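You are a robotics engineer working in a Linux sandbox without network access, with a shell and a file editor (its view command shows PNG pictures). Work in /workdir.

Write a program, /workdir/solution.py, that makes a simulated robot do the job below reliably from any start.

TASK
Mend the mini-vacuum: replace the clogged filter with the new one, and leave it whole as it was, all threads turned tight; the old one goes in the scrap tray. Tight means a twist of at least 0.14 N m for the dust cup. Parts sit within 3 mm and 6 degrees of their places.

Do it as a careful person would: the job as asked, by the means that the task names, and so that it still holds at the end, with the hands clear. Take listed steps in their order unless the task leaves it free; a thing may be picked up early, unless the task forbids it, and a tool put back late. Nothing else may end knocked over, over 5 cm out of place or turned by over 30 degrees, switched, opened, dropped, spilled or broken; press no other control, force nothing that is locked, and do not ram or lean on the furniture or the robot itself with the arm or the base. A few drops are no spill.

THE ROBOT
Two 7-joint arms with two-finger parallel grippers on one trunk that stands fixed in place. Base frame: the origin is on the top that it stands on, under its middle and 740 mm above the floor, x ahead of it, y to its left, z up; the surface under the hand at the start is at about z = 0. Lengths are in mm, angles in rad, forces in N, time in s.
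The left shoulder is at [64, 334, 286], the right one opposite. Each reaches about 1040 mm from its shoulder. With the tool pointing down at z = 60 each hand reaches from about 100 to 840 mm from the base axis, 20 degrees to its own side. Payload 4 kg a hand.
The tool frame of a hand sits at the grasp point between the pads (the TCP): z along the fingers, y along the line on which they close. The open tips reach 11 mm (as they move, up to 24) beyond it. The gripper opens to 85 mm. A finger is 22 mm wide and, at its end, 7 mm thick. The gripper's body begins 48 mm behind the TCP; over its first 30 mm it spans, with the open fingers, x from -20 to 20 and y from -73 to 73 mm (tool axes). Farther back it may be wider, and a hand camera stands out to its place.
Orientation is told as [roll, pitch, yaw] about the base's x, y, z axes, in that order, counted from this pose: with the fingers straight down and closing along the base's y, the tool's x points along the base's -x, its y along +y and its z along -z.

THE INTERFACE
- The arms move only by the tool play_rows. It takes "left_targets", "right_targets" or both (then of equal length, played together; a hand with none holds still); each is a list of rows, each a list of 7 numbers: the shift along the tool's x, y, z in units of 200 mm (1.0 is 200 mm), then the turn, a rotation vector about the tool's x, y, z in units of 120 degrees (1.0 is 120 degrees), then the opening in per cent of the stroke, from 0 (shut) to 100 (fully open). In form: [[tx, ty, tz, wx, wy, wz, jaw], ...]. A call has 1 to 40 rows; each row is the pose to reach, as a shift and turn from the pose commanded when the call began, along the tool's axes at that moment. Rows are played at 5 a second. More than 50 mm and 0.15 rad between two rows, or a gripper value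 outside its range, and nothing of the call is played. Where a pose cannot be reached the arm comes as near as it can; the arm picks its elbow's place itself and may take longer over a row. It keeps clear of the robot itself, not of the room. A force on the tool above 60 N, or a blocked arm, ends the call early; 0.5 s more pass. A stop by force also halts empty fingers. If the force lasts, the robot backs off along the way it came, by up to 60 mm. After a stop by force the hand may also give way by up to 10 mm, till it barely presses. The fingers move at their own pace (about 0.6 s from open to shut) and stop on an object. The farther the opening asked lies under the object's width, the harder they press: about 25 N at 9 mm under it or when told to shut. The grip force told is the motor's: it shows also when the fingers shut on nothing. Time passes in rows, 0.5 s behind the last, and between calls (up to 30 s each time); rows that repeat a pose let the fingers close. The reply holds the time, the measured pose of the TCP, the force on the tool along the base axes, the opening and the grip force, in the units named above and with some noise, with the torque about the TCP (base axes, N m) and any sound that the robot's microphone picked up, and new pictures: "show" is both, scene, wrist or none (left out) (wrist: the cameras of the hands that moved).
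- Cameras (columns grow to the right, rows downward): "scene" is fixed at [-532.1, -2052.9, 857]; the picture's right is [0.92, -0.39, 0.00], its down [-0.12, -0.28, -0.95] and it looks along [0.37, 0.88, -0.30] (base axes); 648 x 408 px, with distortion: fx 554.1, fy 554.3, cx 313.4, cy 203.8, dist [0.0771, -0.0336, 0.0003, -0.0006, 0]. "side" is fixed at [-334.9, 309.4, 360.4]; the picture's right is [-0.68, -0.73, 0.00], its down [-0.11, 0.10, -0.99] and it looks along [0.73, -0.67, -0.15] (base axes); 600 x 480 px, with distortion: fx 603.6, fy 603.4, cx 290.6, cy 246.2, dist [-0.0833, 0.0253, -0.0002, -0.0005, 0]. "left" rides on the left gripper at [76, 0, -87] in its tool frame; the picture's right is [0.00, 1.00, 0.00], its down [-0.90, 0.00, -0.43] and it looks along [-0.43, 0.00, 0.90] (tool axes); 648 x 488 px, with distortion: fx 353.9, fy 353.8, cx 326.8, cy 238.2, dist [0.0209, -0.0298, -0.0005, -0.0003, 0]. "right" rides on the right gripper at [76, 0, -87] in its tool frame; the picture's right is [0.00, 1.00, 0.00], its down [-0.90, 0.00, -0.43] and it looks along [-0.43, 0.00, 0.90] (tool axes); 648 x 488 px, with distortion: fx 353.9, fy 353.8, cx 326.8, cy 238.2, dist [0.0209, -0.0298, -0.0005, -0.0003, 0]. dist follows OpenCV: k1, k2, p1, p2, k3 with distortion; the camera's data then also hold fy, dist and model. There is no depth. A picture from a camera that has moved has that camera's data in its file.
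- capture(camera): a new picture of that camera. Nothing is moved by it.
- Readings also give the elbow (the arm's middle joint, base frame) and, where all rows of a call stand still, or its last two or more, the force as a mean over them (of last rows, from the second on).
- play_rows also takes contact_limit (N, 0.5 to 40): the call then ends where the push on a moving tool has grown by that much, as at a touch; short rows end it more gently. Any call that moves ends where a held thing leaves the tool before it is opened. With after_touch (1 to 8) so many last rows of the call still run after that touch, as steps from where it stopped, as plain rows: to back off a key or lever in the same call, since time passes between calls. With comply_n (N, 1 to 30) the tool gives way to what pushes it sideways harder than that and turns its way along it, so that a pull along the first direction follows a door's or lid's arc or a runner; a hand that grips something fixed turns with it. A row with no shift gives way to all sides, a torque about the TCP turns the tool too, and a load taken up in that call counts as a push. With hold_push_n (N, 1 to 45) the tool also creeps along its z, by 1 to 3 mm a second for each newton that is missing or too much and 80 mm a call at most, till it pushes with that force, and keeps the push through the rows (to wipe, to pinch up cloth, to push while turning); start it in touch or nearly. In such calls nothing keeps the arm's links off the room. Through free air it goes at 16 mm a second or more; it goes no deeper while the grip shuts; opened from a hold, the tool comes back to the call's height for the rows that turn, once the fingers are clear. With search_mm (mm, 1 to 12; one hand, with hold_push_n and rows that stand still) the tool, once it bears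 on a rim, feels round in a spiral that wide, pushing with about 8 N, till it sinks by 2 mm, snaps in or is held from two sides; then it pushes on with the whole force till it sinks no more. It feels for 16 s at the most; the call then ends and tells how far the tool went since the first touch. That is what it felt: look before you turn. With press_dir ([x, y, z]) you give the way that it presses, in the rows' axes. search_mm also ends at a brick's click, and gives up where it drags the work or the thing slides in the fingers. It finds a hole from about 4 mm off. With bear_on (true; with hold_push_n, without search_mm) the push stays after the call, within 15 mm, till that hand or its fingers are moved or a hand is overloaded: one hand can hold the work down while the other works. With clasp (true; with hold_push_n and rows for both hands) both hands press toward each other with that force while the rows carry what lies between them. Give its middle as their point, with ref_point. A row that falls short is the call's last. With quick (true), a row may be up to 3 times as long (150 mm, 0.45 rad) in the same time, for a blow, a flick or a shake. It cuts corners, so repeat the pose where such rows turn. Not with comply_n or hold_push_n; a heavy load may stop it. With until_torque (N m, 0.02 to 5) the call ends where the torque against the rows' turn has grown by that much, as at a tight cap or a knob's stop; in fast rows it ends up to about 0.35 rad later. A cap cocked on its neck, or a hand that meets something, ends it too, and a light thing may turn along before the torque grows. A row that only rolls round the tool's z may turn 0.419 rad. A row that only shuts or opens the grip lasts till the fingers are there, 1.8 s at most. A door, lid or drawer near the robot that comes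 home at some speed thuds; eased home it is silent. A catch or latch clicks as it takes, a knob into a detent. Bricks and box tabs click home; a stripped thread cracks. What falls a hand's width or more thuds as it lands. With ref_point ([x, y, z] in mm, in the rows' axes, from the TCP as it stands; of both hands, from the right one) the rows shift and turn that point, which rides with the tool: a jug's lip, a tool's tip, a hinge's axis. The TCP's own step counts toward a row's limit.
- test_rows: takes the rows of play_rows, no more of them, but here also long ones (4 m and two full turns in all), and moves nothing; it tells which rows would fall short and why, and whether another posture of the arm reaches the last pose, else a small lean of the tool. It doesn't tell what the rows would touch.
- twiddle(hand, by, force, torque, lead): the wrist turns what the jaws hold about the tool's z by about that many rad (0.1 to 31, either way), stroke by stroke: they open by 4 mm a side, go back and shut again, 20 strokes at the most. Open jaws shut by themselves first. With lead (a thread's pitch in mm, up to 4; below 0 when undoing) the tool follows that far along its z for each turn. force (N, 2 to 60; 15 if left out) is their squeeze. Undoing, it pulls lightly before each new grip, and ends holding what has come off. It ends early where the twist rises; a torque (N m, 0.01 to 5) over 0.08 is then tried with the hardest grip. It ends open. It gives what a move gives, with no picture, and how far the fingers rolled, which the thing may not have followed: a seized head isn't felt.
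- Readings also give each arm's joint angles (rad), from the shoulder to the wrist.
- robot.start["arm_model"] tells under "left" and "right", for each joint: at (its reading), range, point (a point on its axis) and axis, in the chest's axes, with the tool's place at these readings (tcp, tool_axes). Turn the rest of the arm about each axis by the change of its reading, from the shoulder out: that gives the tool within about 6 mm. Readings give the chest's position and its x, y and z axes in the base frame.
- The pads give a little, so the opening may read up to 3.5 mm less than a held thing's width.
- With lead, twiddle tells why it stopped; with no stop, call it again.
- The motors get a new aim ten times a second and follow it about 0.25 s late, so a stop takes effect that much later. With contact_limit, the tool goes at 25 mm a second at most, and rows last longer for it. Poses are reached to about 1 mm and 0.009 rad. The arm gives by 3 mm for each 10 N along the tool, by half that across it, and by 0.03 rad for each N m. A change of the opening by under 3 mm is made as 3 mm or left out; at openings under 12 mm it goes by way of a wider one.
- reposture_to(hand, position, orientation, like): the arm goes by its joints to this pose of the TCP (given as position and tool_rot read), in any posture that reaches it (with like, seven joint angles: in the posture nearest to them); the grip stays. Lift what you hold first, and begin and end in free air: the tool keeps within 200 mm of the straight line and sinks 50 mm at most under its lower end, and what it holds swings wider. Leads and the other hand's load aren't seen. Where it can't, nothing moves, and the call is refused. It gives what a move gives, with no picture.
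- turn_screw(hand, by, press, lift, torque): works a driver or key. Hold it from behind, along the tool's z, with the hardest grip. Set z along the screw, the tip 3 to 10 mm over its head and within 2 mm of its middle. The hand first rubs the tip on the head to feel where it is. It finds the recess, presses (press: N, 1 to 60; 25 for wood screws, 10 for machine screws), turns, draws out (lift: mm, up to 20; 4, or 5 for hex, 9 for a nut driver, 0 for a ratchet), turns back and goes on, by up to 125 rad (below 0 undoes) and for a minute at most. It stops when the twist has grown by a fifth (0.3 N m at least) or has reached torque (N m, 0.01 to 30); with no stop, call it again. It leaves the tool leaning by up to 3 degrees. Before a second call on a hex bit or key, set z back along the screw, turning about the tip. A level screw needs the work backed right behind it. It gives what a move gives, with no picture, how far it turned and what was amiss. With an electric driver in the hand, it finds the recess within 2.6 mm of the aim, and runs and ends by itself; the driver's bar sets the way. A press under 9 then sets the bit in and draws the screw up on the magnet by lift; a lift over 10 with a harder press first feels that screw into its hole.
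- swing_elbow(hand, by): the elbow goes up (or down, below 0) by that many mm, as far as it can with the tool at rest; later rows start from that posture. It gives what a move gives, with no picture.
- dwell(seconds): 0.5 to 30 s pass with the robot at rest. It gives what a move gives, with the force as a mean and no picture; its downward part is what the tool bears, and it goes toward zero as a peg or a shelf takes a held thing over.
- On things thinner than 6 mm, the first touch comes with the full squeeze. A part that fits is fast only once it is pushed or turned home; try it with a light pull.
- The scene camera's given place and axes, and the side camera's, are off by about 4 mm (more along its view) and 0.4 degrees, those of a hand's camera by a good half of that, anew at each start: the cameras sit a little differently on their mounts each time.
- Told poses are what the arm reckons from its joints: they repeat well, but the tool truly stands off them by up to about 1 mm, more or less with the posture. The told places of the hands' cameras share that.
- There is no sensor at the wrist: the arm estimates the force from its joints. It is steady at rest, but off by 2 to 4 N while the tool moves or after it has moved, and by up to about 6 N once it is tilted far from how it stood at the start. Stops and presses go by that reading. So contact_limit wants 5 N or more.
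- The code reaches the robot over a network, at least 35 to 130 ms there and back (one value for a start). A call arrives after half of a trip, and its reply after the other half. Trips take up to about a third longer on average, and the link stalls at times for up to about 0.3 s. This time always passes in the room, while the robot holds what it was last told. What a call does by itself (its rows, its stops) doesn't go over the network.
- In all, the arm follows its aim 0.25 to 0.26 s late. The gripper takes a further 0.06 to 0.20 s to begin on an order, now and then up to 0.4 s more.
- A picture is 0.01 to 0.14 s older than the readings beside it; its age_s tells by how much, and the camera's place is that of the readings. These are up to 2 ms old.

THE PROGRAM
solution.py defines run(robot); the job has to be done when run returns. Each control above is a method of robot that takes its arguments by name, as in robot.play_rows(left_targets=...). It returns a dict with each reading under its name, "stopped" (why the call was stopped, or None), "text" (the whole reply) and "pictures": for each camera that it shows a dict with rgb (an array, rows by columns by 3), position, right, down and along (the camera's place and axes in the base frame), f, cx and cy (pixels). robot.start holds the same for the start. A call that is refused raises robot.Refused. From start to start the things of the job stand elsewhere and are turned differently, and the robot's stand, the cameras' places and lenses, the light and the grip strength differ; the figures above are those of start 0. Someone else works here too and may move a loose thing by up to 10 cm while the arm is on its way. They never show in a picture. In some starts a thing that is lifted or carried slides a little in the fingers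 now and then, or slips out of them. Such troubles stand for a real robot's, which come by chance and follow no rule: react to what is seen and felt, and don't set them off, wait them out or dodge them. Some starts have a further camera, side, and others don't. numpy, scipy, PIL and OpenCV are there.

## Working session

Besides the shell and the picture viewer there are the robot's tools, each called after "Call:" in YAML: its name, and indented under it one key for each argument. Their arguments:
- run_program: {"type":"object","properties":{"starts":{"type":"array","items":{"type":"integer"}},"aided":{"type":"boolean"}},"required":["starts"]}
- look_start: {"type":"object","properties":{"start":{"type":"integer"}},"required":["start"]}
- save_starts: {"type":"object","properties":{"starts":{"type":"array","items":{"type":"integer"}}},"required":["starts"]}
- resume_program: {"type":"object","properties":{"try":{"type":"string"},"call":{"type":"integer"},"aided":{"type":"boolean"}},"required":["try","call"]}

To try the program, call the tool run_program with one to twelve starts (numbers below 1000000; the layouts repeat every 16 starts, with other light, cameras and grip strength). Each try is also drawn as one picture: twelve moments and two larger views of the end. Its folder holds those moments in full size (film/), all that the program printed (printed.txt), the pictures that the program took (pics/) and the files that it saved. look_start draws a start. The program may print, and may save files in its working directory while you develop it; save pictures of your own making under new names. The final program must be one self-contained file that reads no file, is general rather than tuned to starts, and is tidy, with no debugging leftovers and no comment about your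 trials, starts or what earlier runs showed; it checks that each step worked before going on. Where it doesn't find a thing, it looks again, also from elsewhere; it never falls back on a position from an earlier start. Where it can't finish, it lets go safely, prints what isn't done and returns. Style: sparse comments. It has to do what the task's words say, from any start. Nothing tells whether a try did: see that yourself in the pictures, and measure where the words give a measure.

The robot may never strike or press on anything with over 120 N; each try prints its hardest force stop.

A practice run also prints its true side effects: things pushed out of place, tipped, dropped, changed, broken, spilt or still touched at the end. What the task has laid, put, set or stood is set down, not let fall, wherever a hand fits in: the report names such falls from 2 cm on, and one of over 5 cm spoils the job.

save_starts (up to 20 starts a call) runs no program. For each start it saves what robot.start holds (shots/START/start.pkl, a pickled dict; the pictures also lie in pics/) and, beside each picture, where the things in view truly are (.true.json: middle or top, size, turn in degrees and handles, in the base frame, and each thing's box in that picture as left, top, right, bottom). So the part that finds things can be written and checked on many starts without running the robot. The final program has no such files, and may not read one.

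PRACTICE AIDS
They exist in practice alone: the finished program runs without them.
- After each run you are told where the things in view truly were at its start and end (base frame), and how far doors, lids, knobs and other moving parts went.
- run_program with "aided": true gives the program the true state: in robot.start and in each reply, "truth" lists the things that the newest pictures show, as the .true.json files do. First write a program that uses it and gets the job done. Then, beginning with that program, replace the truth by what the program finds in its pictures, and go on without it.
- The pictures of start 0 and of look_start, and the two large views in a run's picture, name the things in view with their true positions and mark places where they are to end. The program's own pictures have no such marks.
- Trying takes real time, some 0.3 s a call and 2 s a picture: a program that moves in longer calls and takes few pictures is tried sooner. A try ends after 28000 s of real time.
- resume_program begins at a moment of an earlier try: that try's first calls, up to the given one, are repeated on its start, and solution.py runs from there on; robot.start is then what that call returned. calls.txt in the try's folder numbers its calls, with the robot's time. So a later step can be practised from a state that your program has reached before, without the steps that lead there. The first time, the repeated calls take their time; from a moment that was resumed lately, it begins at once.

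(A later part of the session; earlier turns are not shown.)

```bash
cd /workdir && cat src/core.py src/parts.py
```

```text
"""Replace the filter of the mini-vacuum.

The left hand keeps the motor unit from spinning, the right hand does the rest and looks with its camera.
A pose is (x, y, z, yaw, tilt): the jaws always close level, and a positive tilt swings the fingers toward yaw.
"""
from contextlib import suppress
from dataclasses import dataclass

import cv2
import numpy as np
from scipy.optimize import least_squares
from scipy.spatial.transform import Rotation

DEG = np.pi / 180
UP = np.array([0.0, 0.0, 1.0])
LEVEL = np.eye(3)[:2]
DOWNWARD = np.diag([-1.0, 1.0, -1.0])
UPPER_ARM, FOREARM, WRIST = 421.0, 314.0, 309.5
GATE = 85.0


class Trouble(Exception):
    """A step did not work."""


class Stranded(Trouble):
    """Trying again would not help."""


def wrap(angle):
    return (angle + np.pi) % (2 * np.pi) - np.pi


def unit(v):
    return v / np.maximum(np.linalg.norm(v, axis=-1, keepdims=True), 1e-9)


def dot(a, b):
    return (a * b).sum(-1)


def level(angles):
    return np.stack([np.cos(angles), np.sin(angles), 0 * angles], -1)


def axes(pose):
    """Tool axes of poses, as columns."""
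    c, s = np.cos(pose[..., 3]), np.sin(pose[..., 3])
    ct, st = np.cos(pose[..., 4]), np.sin(pose[..., 4])
    return np.stack([np.stack([-ct * c, -ct * s, -st], -1), np.stack([-s, c, 0 * s], -1),
                     np.stack([st * c, st * s, -ct], -1)], -1)


def shifted(pose, by):
    return pose + np.r_[by, 0, 0]


def raised(pose, by):
    return shifted(pose, by * UP)


def cylinder(foot, radius, height, axis=UP):
    def distance(p):
        along = (p - foot) @ axis
        out = np.sqrt(np.maximum(dot(p - foot, p - foot) - along ** 2, 0))
        return np.maximum(out - radius, np.maximum(along - height, -along))
    return distance


def block(middle, size, yaw=0.0, ramp=False, hollow=False):
    """A box on the table; a ramp rises along its x, a hollow one is only its walls."""
    c, s = np.cos(yaw), np.sin(yaw)

    def distance(p):
        dx, dy = p[..., 0] - middle[0], p[..., 1] - middle[1]
        x, y = c * dx + s * dy, c * dy - s * dx
        side = np.maximum(abs(x) - size[0] / 2, abs(y) - size[1] / 2)
        gap = np.maximum(np.maximum(side, -side - 4) if hollow else side, p[..., 2] - size[2])
        if ramp:
            gap = np.maximum(gap, (p[..., 2] * size[0] - (x + size[0] / 2) * size[2]) / np.hypot(size[0], size[2]))
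        return gap
    return distance


def balls(centres, radii):
    def distance(p):
        square = dot(p, p)[..., None] - 2 * p @ centres.T + dot(centres, centres)
        return (np.sqrt(np.maximum(square, 0)) - radii).min(-1)
    return distance


def fingertip(opening):
    return np.interp(opening, [0, 26, 56, 70, 85], [24, 23.5, 21, 17, 11])


def hand_balls(opening):
    """The gripper with its camera and wrist as balls (x, y, z, radius) in the tool frame."""
    half, tip = opening / 2, fingertip(opening)
    shape = [(0, 0, -85, 37), (50, 0, -102, 20), (-38, 0, -100, 25), (58, 0, -150, 26)]
    shape += [(x, 0, z, 16) for x in (73, 90) for z in (-91, -106)]
    shape += [(0, 0, z, 38) for z in (-115, -145, -175)] + [(0, 0, z, 44) for z in (-215, -260, -305)]
    for side in (-1, 1):
        shape += [(x, side * (half + 6), tip - back, 7.5) for x in (-5, 5) for back in (7, 18, 29)]
        shape += [(0, side * (half + 14), tip - 47, 19), (0, side * (half / 2 + 36), tip - 72, 19),
                  (0, side * (half / 4 + 45), -80, 19), (56, side * 23, -150, 26), (22, side * 23, -150, 26)]
    return np.array(shape, float)


class Hand:
    """One arm: its readings, its reach and its moves."""

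    def __init__(self, robot, side):
        self.robot, self.side = robot, side
        start = robot.start
        base = np.array(start["arm_model"][side]["point"][0]) + start["chest position"]
        self.shoulder = np.array([base[0], base[1], start["chest position"][2]])
        self.read(start)
        self.jaw = self.opening

    def read(self, reply, aim=None):
        """Take in a reply; aim is the pose commanded, if the call got there."""
        position = np.array(reply[self.side + "_position"], float)
        self.rotation = Rotation.from_euler("xyz", reply[self.side + "_tool_rot"]).as_matrix() @ DOWNWARD
        _, y, z = self.rotation.T
        yaw = np.arctan2(-y[0], y[1])
        self.pose = self.unwound(np.r_[position, yaw, np.arctan2(z[0] * np.cos(yaw) + z[1] * np.sin(yaw), -z[2])])
        self.opening, self.joints = reply[self.side + "_opening"], reply[self.side + "_joint angles"]
        self.aim = self.pose.copy() if aim is None else aim.copy()
        self.aim_rotation = self.rotation if aim is None else axes(aim)

    def posture(self, pose):
        """Elbow, wrist and the wrist's three angles, with the elbow up."""
        tool = axes(pose)
        wrist = pose[..., :3] - WRIST * tool[..., 2]
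        reach = wrist - self.shoulder
        span = np.linalg.norm(reach, axis=-1)
        out = unit(reach * [1, 1, 0])
        rise = np.arcsin(reach[..., 2] / span) + np.arccos(
            np.clip((UPPER_ARM ** 2 + span ** 2 - FOREARM ** 2) / (2 * UPPER_ARM * span), -1, 1))
        elbow = self.shoulder + UPPER_ARM * (np.cos(rise)[..., None] * out + np.sin(rise)[..., None] * UP)
        fore, elbow_axis = unit(wrist - elbow), np.cross(UP, out)
        hinge = unit(np.cross(fore, tool[..., 2]) + 0.02 * elbow_axis)
        bent_over = pose[..., 4] < -1 if self.side == "left" else dot(hinge, elbow_axis) < 0
        hinge = hinge * np.where(bent_over, -1, 1)[..., None]
        swivel = np.arccos(np.clip(dot(hinge, elbow_axis), -1, 1))
        bend = np.arccos(np.clip(dot(fore, tool[..., 2]), -1, 1))
        roll = np.arctan2(dot(np.cross(hinge, tool[..., 1]), tool[..., 2]), -dot(hinge, tool[..., 1]))
        rough = pose[..., 3] - np.arctan2(out[..., 1], out[..., 0]) - np.pi
        return elbow, wrist, swivel, bend, rough + wrap(roll - rough)

    def unwound(self, poses):
        """The same poses with the yaw that the last joint reaches them at."""
        poses = np.array(poses, float)
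        roll = self.posture(poses)[4]
        poses[..., 3] += wrap(roll) - roll
        return poses

    def strain(self, poses):
        """How awkward poses are for the arm; infinite where it cannot take them."""
        _, wrist, swivel, bend, roll = self.posture(poses)
        span = np.linalg.norm(wrist - self.shoulder, axis=-1)
        cost = 0.1 * roll ** 2 + np.maximum(abs(roll) - 2, 0) * 3 + np.maximum(285 - span, 0) / 25
        if self.side == "right":
            cost += swivel ** 2 * np.where(bend < 0.6, 2, 0.5)
        return np.where((span > 254) & (span < 715) & (bend < 1.95) & (abs(roll) < 2.85), cost, np.inf)

    def body(self, poses, opening, load=None):
        """Centres and radii of the balls that make up forearm, hand and load."""
        shape = hand_balls(opening)
        if load is not None:
            shape = np.vstack([shape, load])
        centres = poses[..., None, :3] + shape[:, :3] @ np.swapaxes(axes(poses), -1, -2)
        elbow, wrist = self.posture(poses)[:2]
        links = [wrist + (elbow - wrist) * share for share in (0.2, 0.4, 0.6, 0.8, 1.0)]
        return np.concatenate([centres, np.stack(links, -2)], -2), np.r_[shape[:, 3], [48] * len(links)]

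    def rows(self, poses, jaw):
        turns = Rotation.from_matrix(self.aim_rotation.T @ axes(poses)).as_rotvec()
        for before, turn in zip(turns, turns[1:]):
            if np.linalg.norm(turn - before) > np.pi:
                turn -= 2 * np.pi * unit(turn)
        shifts = (poses[:, :3] - self.aim[:3]) @ self.aim_rotation / 200
        return np.c_[shifts, turns / (120 * DEG), np.full(len(poses), min(jaw / 0.85, 100))].tolist()

    def holds(self):
        return self.opening > 8

    def play(self, poses, jaw=None, **options):
        """Play poses as rows; returns why they were cut short, or None."""
        self.jaw = self.jaw if jaw is None else jaw
        while len(poses):
            batch = poses[:40]
            reply = self.robot.play_rows(**{self.side + "_targets": self.rows(batch, self.jaw)}, **options)
            stop = reply["stopped"] or ("out of reach" if "out of reach" in reply["text"] else None)
            self.read(reply, None if stop or "hold_push_n" in options else batch[-1])
            if stop and not ("left the tool" in stop and self.holds()):
                return stop
            done = np.linalg.norm((batch - self.pose) * [1, 1, 1, 200, 200], axis=1).argmin() + 1 if stop else 40
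            poses = poses[done:]
        return None

    def move(self, *stops, step=30.0, turn=0.13, rest=0, **options):
        """Go straight from stop to stop."""
        poses = []
        for a, b in zip((self.aim,) + stops, stops):
            count = int(max(1, np.ceil(np.linalg.norm((b - a)[:3]) / step), np.ceil(np.hypot(*(b - a)[3:]) / turn)))
            poses += list(np.linspace(a, b, count + 1)[1:])
        return self.play(np.array(poses + [stops[-1]] * rest), **options)

    def reckon(self):
        """In free air the reading tells what is commanded, which is not known well after a stop or a push."""
        shift = self.pose - self.aim
        turn = Rotation.from_matrix(self.aim_rotation.T @ self.rotation).as_rotvec()
        self.aim = self.aim + shift * np.clip(np.linalg.norm(shift[:3]) / 2, 0.3, 1)
        turn *= np.clip(np.linalg.norm(turn) / 0.02, 0.3, 1)
        self.aim_rotation = self.aim_rotation @ Rotation.from_rotvec(turn).as_matrix()

    def trim(self, pose):
        """In free air, take out the error that is left at a pose."""
        if np.linalg.norm(self.pose[:3] - pose[:3]) > 0.8:
            self.reckon()
            self.move(pose, rest=1)

    def grip(self, jaw):
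        self.play(self.aim[None], jaw)
        return self.opening

    def call(self, name, **arguments):
        reply = getattr(self.robot, name)(hand=self.side, **arguments)
        self.read(reply)
        return reply

    def reposture(self, pose, like):
        turn = Rotation.from_matrix(axes(pose) @ DOWNWARD).as_euler("xyz")
        self.call("reposture_to", position=pose[:3].tolist(), orientation=turn.tolist(), like=like)

    def can_follow(self, poses):
        some = poses[np.unique(np.linspace(0, len(poses) - 1, 40).round().astype(int))]
        reply = self.robot.test_rows(**{self.side + "_targets": self.rows(some, self.jaw)})
        return "fall short" not in reply["text"]

    def line(self, a, b):
        """Poses from a to b, swinging round the arm's own base."""
        ends = np.array([a, b], float)
        reach = ends[:, :2] - self.shoulder[:2]
        ends[:, 0], ends[:, 1] = np.hypot(*reach.T), np.arctan2(reach[:, 1], reach[:, 0])
        change = ends[1] - ends[0]
        length = np.linalg.norm([change[0], change[1] * ends[:, 0].max(), change[2]])
        count = int(max(1, np.ceil(length / 28), np.ceil(np.hypot(*change[3:]) / 0.13)))
        poses = ends[0] + np.arange(1, count + 1)[:, None] / count * change
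        poses[:, :2] = self.shoulder[:2] + poses[:, :1] * np.c_[np.cos(poses[:, 1]), np.sin(poses[:, 1])]
        return poses


def clearance(hand, poses, opening, solids, load=None, floor=-3.0):
    """Least distance from the arm at each pose to the solids and to a floor."""
    centres, radii = hand.body(poses, opening, load)
    least = (centres[..., 2] - radii).min(-1) - floor
    for solid in solids:
        least = np.minimum(least, (solid(centres) - radii).min(-1))
    return least


def routes(hand, goal, solids, load=None):
    """Clear ways for the hand to a pose, low and short ones first."""
    start = hand.aim
    opening = max(hand.jaw, hand.opening)
    at_ends = clearance(hand, np.array([start, goal]), opening, solids, load) - 1.5
    ways = [[]] if np.linalg.norm((goal - start)[:2]) < 80 or min(start[2], goal[2]) > 190 else []
    for height in (190, 230, 270, 320, 370, 420):
        ups = []
        for end in (start, goal):
            rise, back = max(height - end[2], 0), -axes(end)[:, 2]
            ups.append([raised(end, rise)] + ([shifted(end, back * rise / back[2])] if 0.4 < back[2] < 0.99 else []))
        ways += [[a, b] for a in ups[0] for b in ups[1]]
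    dice = np.random.default_rng(0)
    for count in range(300):
        via = (start + goal) / 2 + dice.normal(size=5) * [90, 90, 0, 0.6, 0.2]
        via[2] = dice.uniform(250, 450)
        lift = dice.uniform(0, 1, 2) * np.maximum(via[2] - [start[2], goal[2]], 0)
        turning = [np.r_[via[:3], end[3], 0] for end in (start, goal)] if count % 2 else [via]
        ways.append([raised(start, lift[0]), *turning, raised(goal, lift[1])])
    for margin in (25, 12):
        for way in ways:
            stops = [start] + way + [goal]
            poses = np.vstack([hand.line(a, b) for a, b in zip(stops, stops[1:]) if abs(a - b).max() > 1e-6] or [goal])
            away = [np.linalg.norm(poses[:, :3] - end[:3], axis=1) for end in (start, goal)]
            need = np.minimum(margin, np.minimum(at_ends[0] + away[0] / 8, at_ends[1] + away[1] / 8))
            if np.isfinite(hand.strain(poses[away[0] > 20])).all() and (
                    clearance(hand, poses, opening, solids, load) >= need).all():
                yield poses


STAND, TABLE, FLAT, TRAY, HAND, PERCHED = "stand", "table", "flat", "tray", "hand", "perched"
CUP_SEAT, NECK, FILTER_TOP, TRAY_FLOOR = 118.0, 129.0, 170.0, 4.0
PITCH, TURNS = 4.0, 1.5
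SLEEVE_WIDTH, SQUASHED = 35.1, 20.0

CUP_LOOK = Lathe((0, 131, 0, None, 0), (8, 131, 0, "dark", 0), (16.2, 100, 0, "dark", 0.5),
                 (16.2, 87.5, 0.3, "dark", 0), (28.2, 77.3, 1.5, None, 0.3), (28.2, 17, 0.5, None, 0.3),
                 (28.2, 0, 0.5, None, 0), (25, 0, 0.3, None, 0), (0, 0, 0, None, 0))
SHROUD_LOOK = Lathe((0, 60, 0, "orange", 0), (19.6, 60, 1, None, 0), (21.5, 58, 1, "orange", 1),
                    (21.5, 50, 1, None, 0.7), (21.5, 8, 0.5, None, 0), (21.5, 0, 1, None, 0),
                    (19.5, 0, 0.3, None, 0), (0, 0, 0, None, 0))
MOTOR_LOOK = Lathe((11, 110, 0, None, 0), (11, 117.6, 1, "grey", 0), (22, 118, 0.3, "dark", 0), (22, 129, 1, None, 0),
                   (24.3, 129, 1, "dark", 0), (24.4, 118, 1, None, 0), (28, 118, 1, "white", 0.5), (28, 80, 0, None, 0))


def sleeve_look(width=SLEEVE_WIDTH):
    return Lathe((0, 44, 0, None, 0), (13.6, 44, 1, "blue", 0), (17.55, 44, 1, "blue", 1), (17.55, 0, 1, "blue", 0),
                 (13.6, 0, 1, None, 0), (0, 0, 0, None, 0), squash=min(width / SLEEVE_WIDTH, 1))


def filter_look(cap, pleats, contrast):
    return Lathe((0, 60, 0, cap, 0), (11.7, 60, 1, None, 0), (13.1, 58.6, 0.7, None, 0),
                 (13, 55, 0.7, pleats, contrast), (13, 12, 0.4, None, 0), (13, 8, 0.7, None, 0),
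                 (10.7, 8, 0, None, 0.5), (10.7, 0, 0.7, cap, 0), (0, 0, 0, None, 0))


@dataclass(eq=False)
class Part:
    """A round part: its look and measures, and where it was last seen; without a place it has to be sought.
    Its sway is a lean from which it safely rocks back upright."""
    name: str
    look: Lathe
    radius: float
    height: float
    seat: float
    grip: float
    nozzle: float = 0.0
    sway: float = 0.0
    foot: np.ndarray = None
    axis: np.ndarray = None
    place: str = None
    spin: float = 0.0

    @property
    def length(self):
        return self.height + self.nozzle

    @property
    def gape(self):
        return 2 * self.radius + 18

    @property
    def shallow(self):
        """How far short of its axis the TCP stays when it lies, so that the fingertips clear the table."""
        return max(27 - self.radius, 8)

    @property
    def middle(self):
        return self.foot + self.length / 2 * self.axis

    @property
    def lean(self):
        return np.hypot(*self.axis[:2])

    def solids(self):
        shapes = [cylinder(self.foot, self.radius, self.height, self.axis)]
        return shapes + ([cylinder(self.foot, 16, self.length, self.axis)] if self.nozzle else [])

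    def load(self, foot, axis):
        """Balls along the part."""
        heights = np.linspace(self.radius * 0.7, self.length - self.radius * 0.7, 5)
        return np.c_[foot + heights[:, None] * axis, np.where(heights < self.height, self.radius * 1.15, 20)]


def bench(stand):
    """The stand, and keep-out volumes round its work strip: other stations, leaflets and the wall."""
    x, y = stand
    foot = np.array([x, y, 0.0])
    return [cylinder(foot, 46, 14), cylinder(foot, 38, 52), block(stand, (132, 26, 14)),
            block((x + 40, y + 350), (320, 396, 58)), block((x + 80, y + 209), (178, 80, 88)),
            block((x, y - 435), (400, 400, 58)), block((x + 105, y - 460), (193, 430, 268), ramp=True),
            block((x + 290, y + 170), (193, 1040, 268), ramp=True), block((x + 550, y), (200, 3000, 2000))]


def trunk():
    mast = unit(np.array([-0.25, 0.0, 1.0]))
    return [cylinder(np.zeros(3), 56, 130), cylinder(90 * UP, 45, 900, mast)]


def tray_solid(tray, hollow=False):
    return block(tray[:2], (122, 102, 31), tray[2], hollow=hollow)
```

```bash
cd /workdir && cat src/plan.py src/eyes.py
```

```text
YAWS = np.arange(0, 360, 6) * DEG
TILTS = np.array([0, 10, -10, 20, -20, 30, -30, 40, -40, 50, -50]) * DEG
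LYING_GRIPS = np.array([0.65, 0.8, 0.5, 0.3])


def spread(points, yaws, tilts):
    """All poses with these TCP points, yaws and tilts."""
    points = np.atleast_2d(points)
    index, yaw, tilt = (each.ravel() for each in np.meshgrid(np.arange(len(points)), yaws, tilts, indexing="ij"))
    return np.c_[points[index], yaw, tilt]


def slant(in_hand):
    """The tilt of the hand at which a part, held that way, is upright."""
    return np.arctan2(-in_hand[1][0], -in_hand[1][2])


def carrying(feet, yaws, in_hand, lean=0.0):
    """Poses that bring the foot of a held part to these points, with its axis leaning this far toward the yaws."""
    poses = np.c_[feet, yaws, np.full(len(feet), wrap(slant(in_hand) - lean))]
    poses[:, :3] -= axes(poses) @ in_hand[0]
    return poses


def tip_height(poses, opening):
    return poses[..., 2] - fingertip(opening) * np.cos(poses[..., 4]) - 11 * abs(np.sin(poses[..., 4]))


def possible(plan):
    return np.isfinite(plan[1]).any()


class Planner:
    """What is known of the workplace, and the choice of poses in it."""

    def __init__(self, robot):
        self.left, self.right = Hand(robot, "left"), Hand(robot, "right")
        self.eyes = Eyes(robot, self.right)
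        self.cup = Part("dust cup", CUP_LOOK, 28, 86, CUP_SEAT, 85, nozzle=45)
        self.shroud = Part("mesh shroud", SHROUD_LOOK, 21.5, 60, 118, 42, sway=15 * DEG)
        self.sleeve = Part("foam sleeve", sleeve_look(), 17.5, 44, 118, 38, sway=17 * DEG)
        self.old = Part("clogged filter", filter_look("tan", "brown", 1), 13, 60, 110, 50)
        self.new = Part("new filter", filter_look("white", "pale", 0.7), 13, 60, 110, 50)
        self.parts = [self.cup, self.shroud, self.sleeve, self.old, self.new]
        self.stand = self.tray = self.held = self.in_hand = None
        self.taken_spots = []

    def settle(self, part, foot, axis):
        """Note where a part is and what it rests on."""
        if part is self.sleeve and axis[2] < -0.5:
            foot, axis = foot + part.height * axis, -axis
        part.foot, part.axis = foot, axis
        if axis[2] > 0.99 and np.linalg.norm(foot[:2] - self.stand) < 6 and abs(foot[2] - part.seat) < 5.5:
            part.place, part.foot, part.axis = STAND, np.r_[foot[:2], part.seat], UP
        elif part.middle[2] > part.length / 2 + 12:
            part.place = PERCHED
        elif self.tray is not None and tray_solid(self.tray)(part.middle * [1, 1, 0]) < -10:
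            part.place = TRAY
        else:
            part.place = TABLE

    def things(self, without=(), motor=True):
        """The solids of the vacuum, the tray and the parts."""
        foot = np.r_[self.stand, 0]
        found = [cylinder(foot, 24, NECK), cylinder(foot, 28, 118)] if motor else []
        if self.tray is not None:
            found.append(tray_solid(self.tray, hollow=True))
        return found + [solid for part in self.parts if part.place and part not in without for solid in part.solids()]

    def solids(self, hand, without=(), other_arm=True, motor=True):
        """All that a hand has to keep clear of."""
        other = self.left if hand is self.right else self.right
        found = trunk() + [cylinder(hand.shoulder * [1, 1, 0], 57, 330)]
        if other_arm:
            found.append(balls(*other.body(other.pose, other.opening)))
        if self.stand is None:
            return found + [block((400, -200), (500, 900, 268))]
        return found + bench(self.stand) + self.taken_spots + self.things([self.held, *without], motor)

    def rate(self, poses, opening, solids, least=5.0):
        """Cost of working at each pose, coming down from above; infinite where it won't do."""
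        hand = self.right
        cost = np.maximum(hand.strain(poses), hand.strain(raised(poses, GATE)))
        cost[abs(poses[:, 4]) > 62 * DEG] = np.inf
        fine = np.flatnonzero(np.isfinite(cost))
        for batch in np.array_split(fine, len(fine) // 500 + 1):
            room = np.min([clearance(hand, raised(poses[batch], up), opening, solids, floor=-2 - least)
                           for up in (0, 40, GATE)], 0)
            cost[batch] += np.where(room < least, np.inf, 3 * np.exp(-np.maximum(room - least, 0) / 9))
        return cost + 2 * poses[:, 4] ** 2 + 0.8 * (abs(poses[:, 4]) > 0.1)

    def rate_on_stand(self, part, poses):
        """Cost of poses on the vacuum's axis, where the fingers work close to the neck."""
        stack = [other for other in self.parts if other.place == STAND] + [part]
        cost = self.rate(poses, part.gape, self.solids(self.right, stack, motor=False), least=0)
        return np.where(tip_height(poses, 2 * part.radius) > NECK + 1, cost, np.inf)

    def grasps(self, part, without=None):
        """Poses to grip a part at, with their cost."""
        rise = part.axis[2]
        heading = np.arctan2(part.axis[1], part.axis[0])
        skews = np.array([0, 0, 18, 18, -18, -18] if abs(rise) < 0.2 else [0, 0]) * DEG
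        yaws = YAWS if abs(rise) > 0.99 else heading + skews + np.pi * np.arange(len(skews))
        tilts = [0] if part is self.cup and part.place == STAND else TILTS
        alongs = [part.grip] if rise > 0.6 else [part.height - part.grip] if rise < -0.6 else part.height * LYING_GRIPS
        poses = spread(part.foot + np.outer(alongs, part.axis), yaws, tilts)
        extra = np.repeat(np.arange(len(alongs)), len(yaws) * len(tilts))
        back = -axes(poses)[:, :, 2]
        aside = np.c_[unit(back - (back @ part.axis)[:, None] * part.axis), np.zeros((len(poses), 2))]
        if rise > 0.6:
            steep = poses[:, 4] > 0.5
            poses, extra = np.vstack([poses, (poses + 7 * aside)[steep]]), np.r_[extra, extra[steep] + 1.5]
        else:
            poses, extra = poses + part.shallow * aside, extra + 8 * abs(axes(poses)[:, :, 1] @ part.axis)
        poses = self.right.unwound(poses)
        if np.linalg.norm(part.middle[:2] - self.stand) < 25:
            cost = self.rate_on_stand(part, poses)
        else:
            solids = self.solids(self.right, [part, without])
            cost = self.rate(poses, part.gape, solids, least=5 if rise > 0.99 else 1)
            shut = SQUASHED if part is self.sleeve else 2 * part.radius
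            cost[clearance(self.right, poses, shut, solids, floor=-np.inf) < 0] = np.inf
        return poses, np.where(clearance(self.right, poses, part.gape, part.solids()) > 0, cost + extra, np.inf)

    def room(self, part, spots):
        """How far a part's side would be from other things at these spots; nil where no bare table was seen."""
        apart = np.min([solid(spots + 8 * UP) for solid in self.solids(self.right, [part])], 0)
        return (np.minimum(apart, tray_solid(self.tray)(spots)) - part.radius) * self.eyes.bare(spots, part.radius + 2)

    def free_spots(self, part):
        """Spots of bare table for a part, and how much each would crowd what is needed later."""
        spots = grid(self.stand + (10, -30), 182, 14)
        apart = self.room(part, spots)
        spots, crowding = spots[apart > 14], 2 * np.exp(-apart[apart > 14] / 20)
        needed = [(other.foot, 9 if other is self.new or other.axis[2] < 0.9 else 3)
                  for other in self.parts if other.place and other is not part]
        for place, weight in needed + [(self.tray, 5)]:
            crowding += weight * np.exp(-np.linalg.norm(spots[:, :2] - place[:2], axis=1) / 55)
        return spots, crowding

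    def placings(self, part, place, in_hand):
        """Poses that set a part, held that way, down in a place, with their cost."""
        held_at = slant(in_hand)
        if place == STAND:
            yaws = YAWS - part.spin
            poses = self.right.unwound(carrying(np.tile(np.r_[self.stand, part.seat], (len(yaws), 1)), yaws, in_hand))
            return poses, self.rate_on_stand(part, poses)
        if place == TRAY:
            lean = 90 * DEG * np.round(held_at / (90 * DEG)) if abs(held_at) > 1 else 0.0
            offsets = np.array([(x, y) for x in (0, -14, 14, -27, 27) for y in (0, -16, 16)
                                if not lean or abs(x) + abs(y) < 15])
            spots = np.r_[self.tray[:2], TRAY_FLOOR] + offsets @ level(self.tray[2] + np.array([0, np.pi / 2]))
            return self.landings(part, in_hand, spots, np.linalg.norm(offsets, axis=1) / 30, YAWS, lean, 5)
        spots, crowding = self.free_spots(part)
        if place == TABLE:
            plan = self.landings(part, in_hand, spots, crowding, YAWS[::3], 0.0, 10)
            if possible(plan) or not part.sway:
                return plan
            return self.landings(part, in_hand, spots, crowding + 3, YAWS[::3], np.copysign(part.sway, held_at), 6)
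        poses, cost = self.landings(part, in_hand, spots, crowding, YAWS[::3], np.copysign(90 * DEG, held_at), 2)
        feet, ups = poses[:, :3] + axes(poses) @ in_hand[0], axes(poses) @ in_hand[1]
        if len(cost):
            for reach in (part.radius / 2, part.length - part.radius / 2):
                cost[self.room(part, feet + reach * ups - part.radius * UP) < 5] = np.inf
            fine = np.isfinite(cost)
            upended = abs(held_at) > 115 * DEG and part.axis[2] < -0.6
            cost[fine] += np.minimum(self.rate_lying(part, feet[fine], ups[fine]), 30 if upended else np.inf)
        return poses, cost

    def landings(self, part, in_hand, spots, extra, yaws, lean, least):
        """Poses that rest a held part on these spots with this lean, with their cost."""
        spots, yaws, extra = np.repeat(spots, len(yaws), 0), np.tile(yaws, len(spots)), np.repeat(extra, len(yaws))
        ups = np.sin(lean) * level(yaws) + np.cos(lean) * UP
        middles = spots + (part.radius * abs(np.sin(lean)) + part.length / 2 * abs(np.cos(lean))) * UP
        poses = self.right.unwound(carrying(middles - part.length / 2 * ups, yaws, in_hand, lean))
        return poses, self.rate(poses, part.gape, self.solids(self.right, [part]), least) + extra

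    def rate_lying(self, part, feet, ups):
        """Cost of standing a part up from where it would lie."""
        cost, solids = np.full(len(feet), np.inf), self.solids(self.right, [part])
        along = part.height * LYING_GRIPS[0]
        for tilt in TILTS[abs(TILTS) > 25 * DEG]:
            turn = np.pi * (tilt > 0)
            up, _, above = axes(np.r_[0, 0, 0, turn, tilt])
            standing = self.placings(part, TABLE, (-part.shallow * above - along * up, up))[1].min(initial=np.inf)
            yaws = np.arctan2(ups[:, 1], ups[:, 0]) + turn
            poses = np.c_[feet + along * ups + part.shallow * UP, yaws, np.full(len(feet), tilt)]
            cost = np.minimum(cost, standing + self.rate(self.right.unwound(poses), part.gape, solids))
        return cost

    def choose_grasp(self, part, place):
        """Grasps with their cost, which includes that of setting the part down in its next place."""
        poses, cost = self.grasps(part)
        tools = axes(poses)
        feet, ups = np.einsum("nij,ni->nj", tools, part.foot - poses[:, :3]), part.axis @ tools
        coarse = np.c_[feet[:, ::2] / 4, ups[:, ::2] * 12].round().astype(int)
        kinds = np.unique(coarse, axis=0, return_inverse=True)[1].ravel()
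        total, tried = np.full(len(poses), np.inf), set()
        for i in np.argsort(cost):
            if np.isinf(cost[i]) or np.isfinite(total).any() and cost[i] > cost[total.argmin()] + 1.5:
                break
            if kinds[i] not in tried:
                tried.add(kinds[i])
                same = kinds == kinds[i]
                total[same] = cost[same] + self.placings(part, place, (feet[i], ups[i]))[1].min(initial=np.inf)
        return poses, total

    def choose_end(self, sleeve):
        """The sleeve's ends are alike: of a lying one, take as its foot the end that it is easier to stand on."""
        ends, costs = [(sleeve.foot, sleeve.axis), (sleeve.foot + sleeve.height * sleeve.axis, -sleeve.axis)], []
        for end in ends:
            sleeve.foot, sleeve.axis = end
            costs.append(tuple(self.choose_grasp(sleeve, place)[1].min() for place in (TABLE, FLAT)))
        sleeve.foot, sleeve.axis = ends[costs.index(min(costs))]

    def blocker(self, part):
        """The part that has to be taken away before this one can be gripped."""
        for other in self.parts:
            if other.place == TABLE and possible(self.grasps(part, other)) and possible(self.grasps(other)):
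                return other
        part.place = None
        raise Trouble(f"the hand cannot get at the {part.name}")

    def resting(self, part, centre):
        """Placements on the table or in the tray in which a part may be: upright, upside down, lying."""
        solids = self.solids(self.right, [part], other_arm=False)
        for step, axis in ((4, UP), (4, -UP), (7, None)):
            spots = grid(centre, 280, step)
            spots = spots[np.min([solid(spots + part.radius * UP) for solid in solids], 0) > 0.3 * part.radius]
            if self.tray is not None:
                spots[tray_solid(self.tray)(spots) < 0, 2] = TRAY_FLOOR
            if axis is None:
                spots, ways = headed(spots + part.radius * UP, np.arange(0, 360, 15))
                yield spots - part.length / 2 * ways, ways
            else:
                yield spots + part.length * (axis[2] < 0) * UP, axis

    def perching(self, part):
        """Placements on top of the motor unit, straight or askew."""
        dice = np.random.default_rng(2)
        ups = unit(UP + dice.normal(size=(20000, 3)) * dice.uniform(0, 0.5, (20000, 1)))
        feet = np.c_[self.stand + dice.normal(size=(20000, 2)) * 6, part.seat + dice.uniform(0, 60, 20000)]
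        return feet, ups


def grid(centre, reach, step, z=0.0):
    x, y = np.meshgrid(*[np.arange(-reach, reach + 1, step)] * 2)
    return np.c_[centre[0] + x.ravel(), centre[1] + y.ravel(), np.full(x.size, z)]


def headed(points, degrees):
    """Each point with each of these level directions."""
    return np.repeat(points, len(degrees), 0), np.tile(level(degrees * DEG), (len(points), 1))


def disc(feet, radius):
    """Points on the table round each foot."""
    ring = level(np.arange(0, 360, 24) * DEG) * radius
    return feet[:, None] * [1, 1, 0] + np.vstack([ring, ring * 0.55])


class Eyes:
    """What the camera of a hand finds."""

    def __init__(self, robot, hand):
        self.robot, self.hand = robot, hand
        picture = robot.start["pictures"][hand.side]
        self.mount = (picture["position"] - hand.pose[:3]) @ hand.rotation, hand.rotation.T @ camera_axes(picture)
        self.white, self.error = None, np.zeros(6)
        self.table_views = []

    def shot(self):
        hand = self.hand
        picture = self.robot.capture(camera=hand.side)["pictures"][hand.side]
        view = View(picture, self.mount, hand.pose[:3], hand.opening)
        view.correct(self.error)
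        return view

    def develop(self, views):
        if self.white is None:
            self.white = table_colour([view.picture for view in views])
        for view in views:
            view.develop(self.white)
        return views

    def look(self):
        return self.develop([self.shot()])[0]

    def calibrate(self, views, part):
        """Find how the camera sits on its mount, from views of one upright part from all sides; returns its score."""
        mark = part.foot + 77 * UP
        for reach in (5, 2):
            pixels = [view.project(fit([view], part.look, part.foot, UP, reach * LEVEL)[0] + 77 * UP) for view in views]

            def misses(guess):
                point, off = np.r_[guess[6:], mark[2]], []
                for view, pixel in zip(views, pixels):
                    view.correct(guess[:6])
                    off += list((view.project(point) - pixel) * np.linalg.norm(view.eye - point) / view.picture["f"])
                return np.r_[np.array(off) / 0.4, guess[:3] / 2.2, guess[3:6] / (0.17 * DEG)]

            best = least_squares(misses, np.r_[self.error, part.foot[:2]], loss="soft_l1",
                                 x_scale=[1, 1, 1, 0.003, 0.003, 0.003, 1, 1]).x
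            self.error, part.foot = best[:6], np.r_[best[6:], part.foot[2]]
            for view in views:
                view.correct(self.error)
        return likeness(views, part.look, part.foot[None], UP[None])[0]

    def find_tray(self, views, centre):
        foot, way, score = search(views, TrayLook(), *headed(grid(centre, 300, 12), np.arange(0, 180, 12)))
        return np.r_[foot[:2], np.arctan2(way[1], way[0])] if score > 0.5 else None

    def check_tray(self, view, tray, screens):
        """The tray's place as this view shows it, or None if it is not about where it was."""
        foot, way, score = fit([view], TrayLook(), np.r_[tray[:2], 0], level(tray[2]), 6 * LEVEL, [0.06 * UP],
                               screens=screens)
        return np.r_[foot[:2], np.arctan2(way[1], way[0])] if score > 0.45 else None

    def bare(self, feet, radius):
        """Whether bare table was seen all round each foot."""
        points = disc(feet, radius)
        seen = [sample(view.colour("table") * view.clear, view.project(points)) for view in self.table_views]
        return (np.sort(seen, 0)[-min(2, len(seen))] > 0.3).mean(1) > 0.9

    def still_bare(self, view, foot, radius, screens):
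        points = disc(foot[None], radius)
        pixels = view.project(points)
        seen = in_sight(view, points, pixels, screens)
        return (seen * (sample(view.colour("table"), pixels) < 0.02)).sum() < 0.3 * seen.sum() + 2

    def in_hand(self, view, look, held):
        """Foot and axis of a held part in the tool frame, and the score; it may have slid since last seen."""
        x, y, z = view.tool.T
        guess = view.tcp + view.tool @ held[0], view.tool @ held[1]
        foot, up, score = fit([view], look, *guess, np.array([1.5 * x, y, 1.5 * z]), [1.2 * DEG * y], view.tcp)
        for swing in (0, 22 * DEG, -22 * DEG):
            turn = Rotation.from_rotvec(swing * y)
            slid = fit([view], look, view.tcp + turn.apply(guess[0] - view.tcp), turn.apply(guess[1]),
                       np.array([6 * x, y, 10 * z]), [10 * DEG * y], view.tcp)
            if slid[2] > score + (0.15 if swing else 0.06):
                foot, up, score = slid
            if score > 0.7:
                break
        return ((foot - view.tcp) @ view.tool, up @ view.tool), score
```

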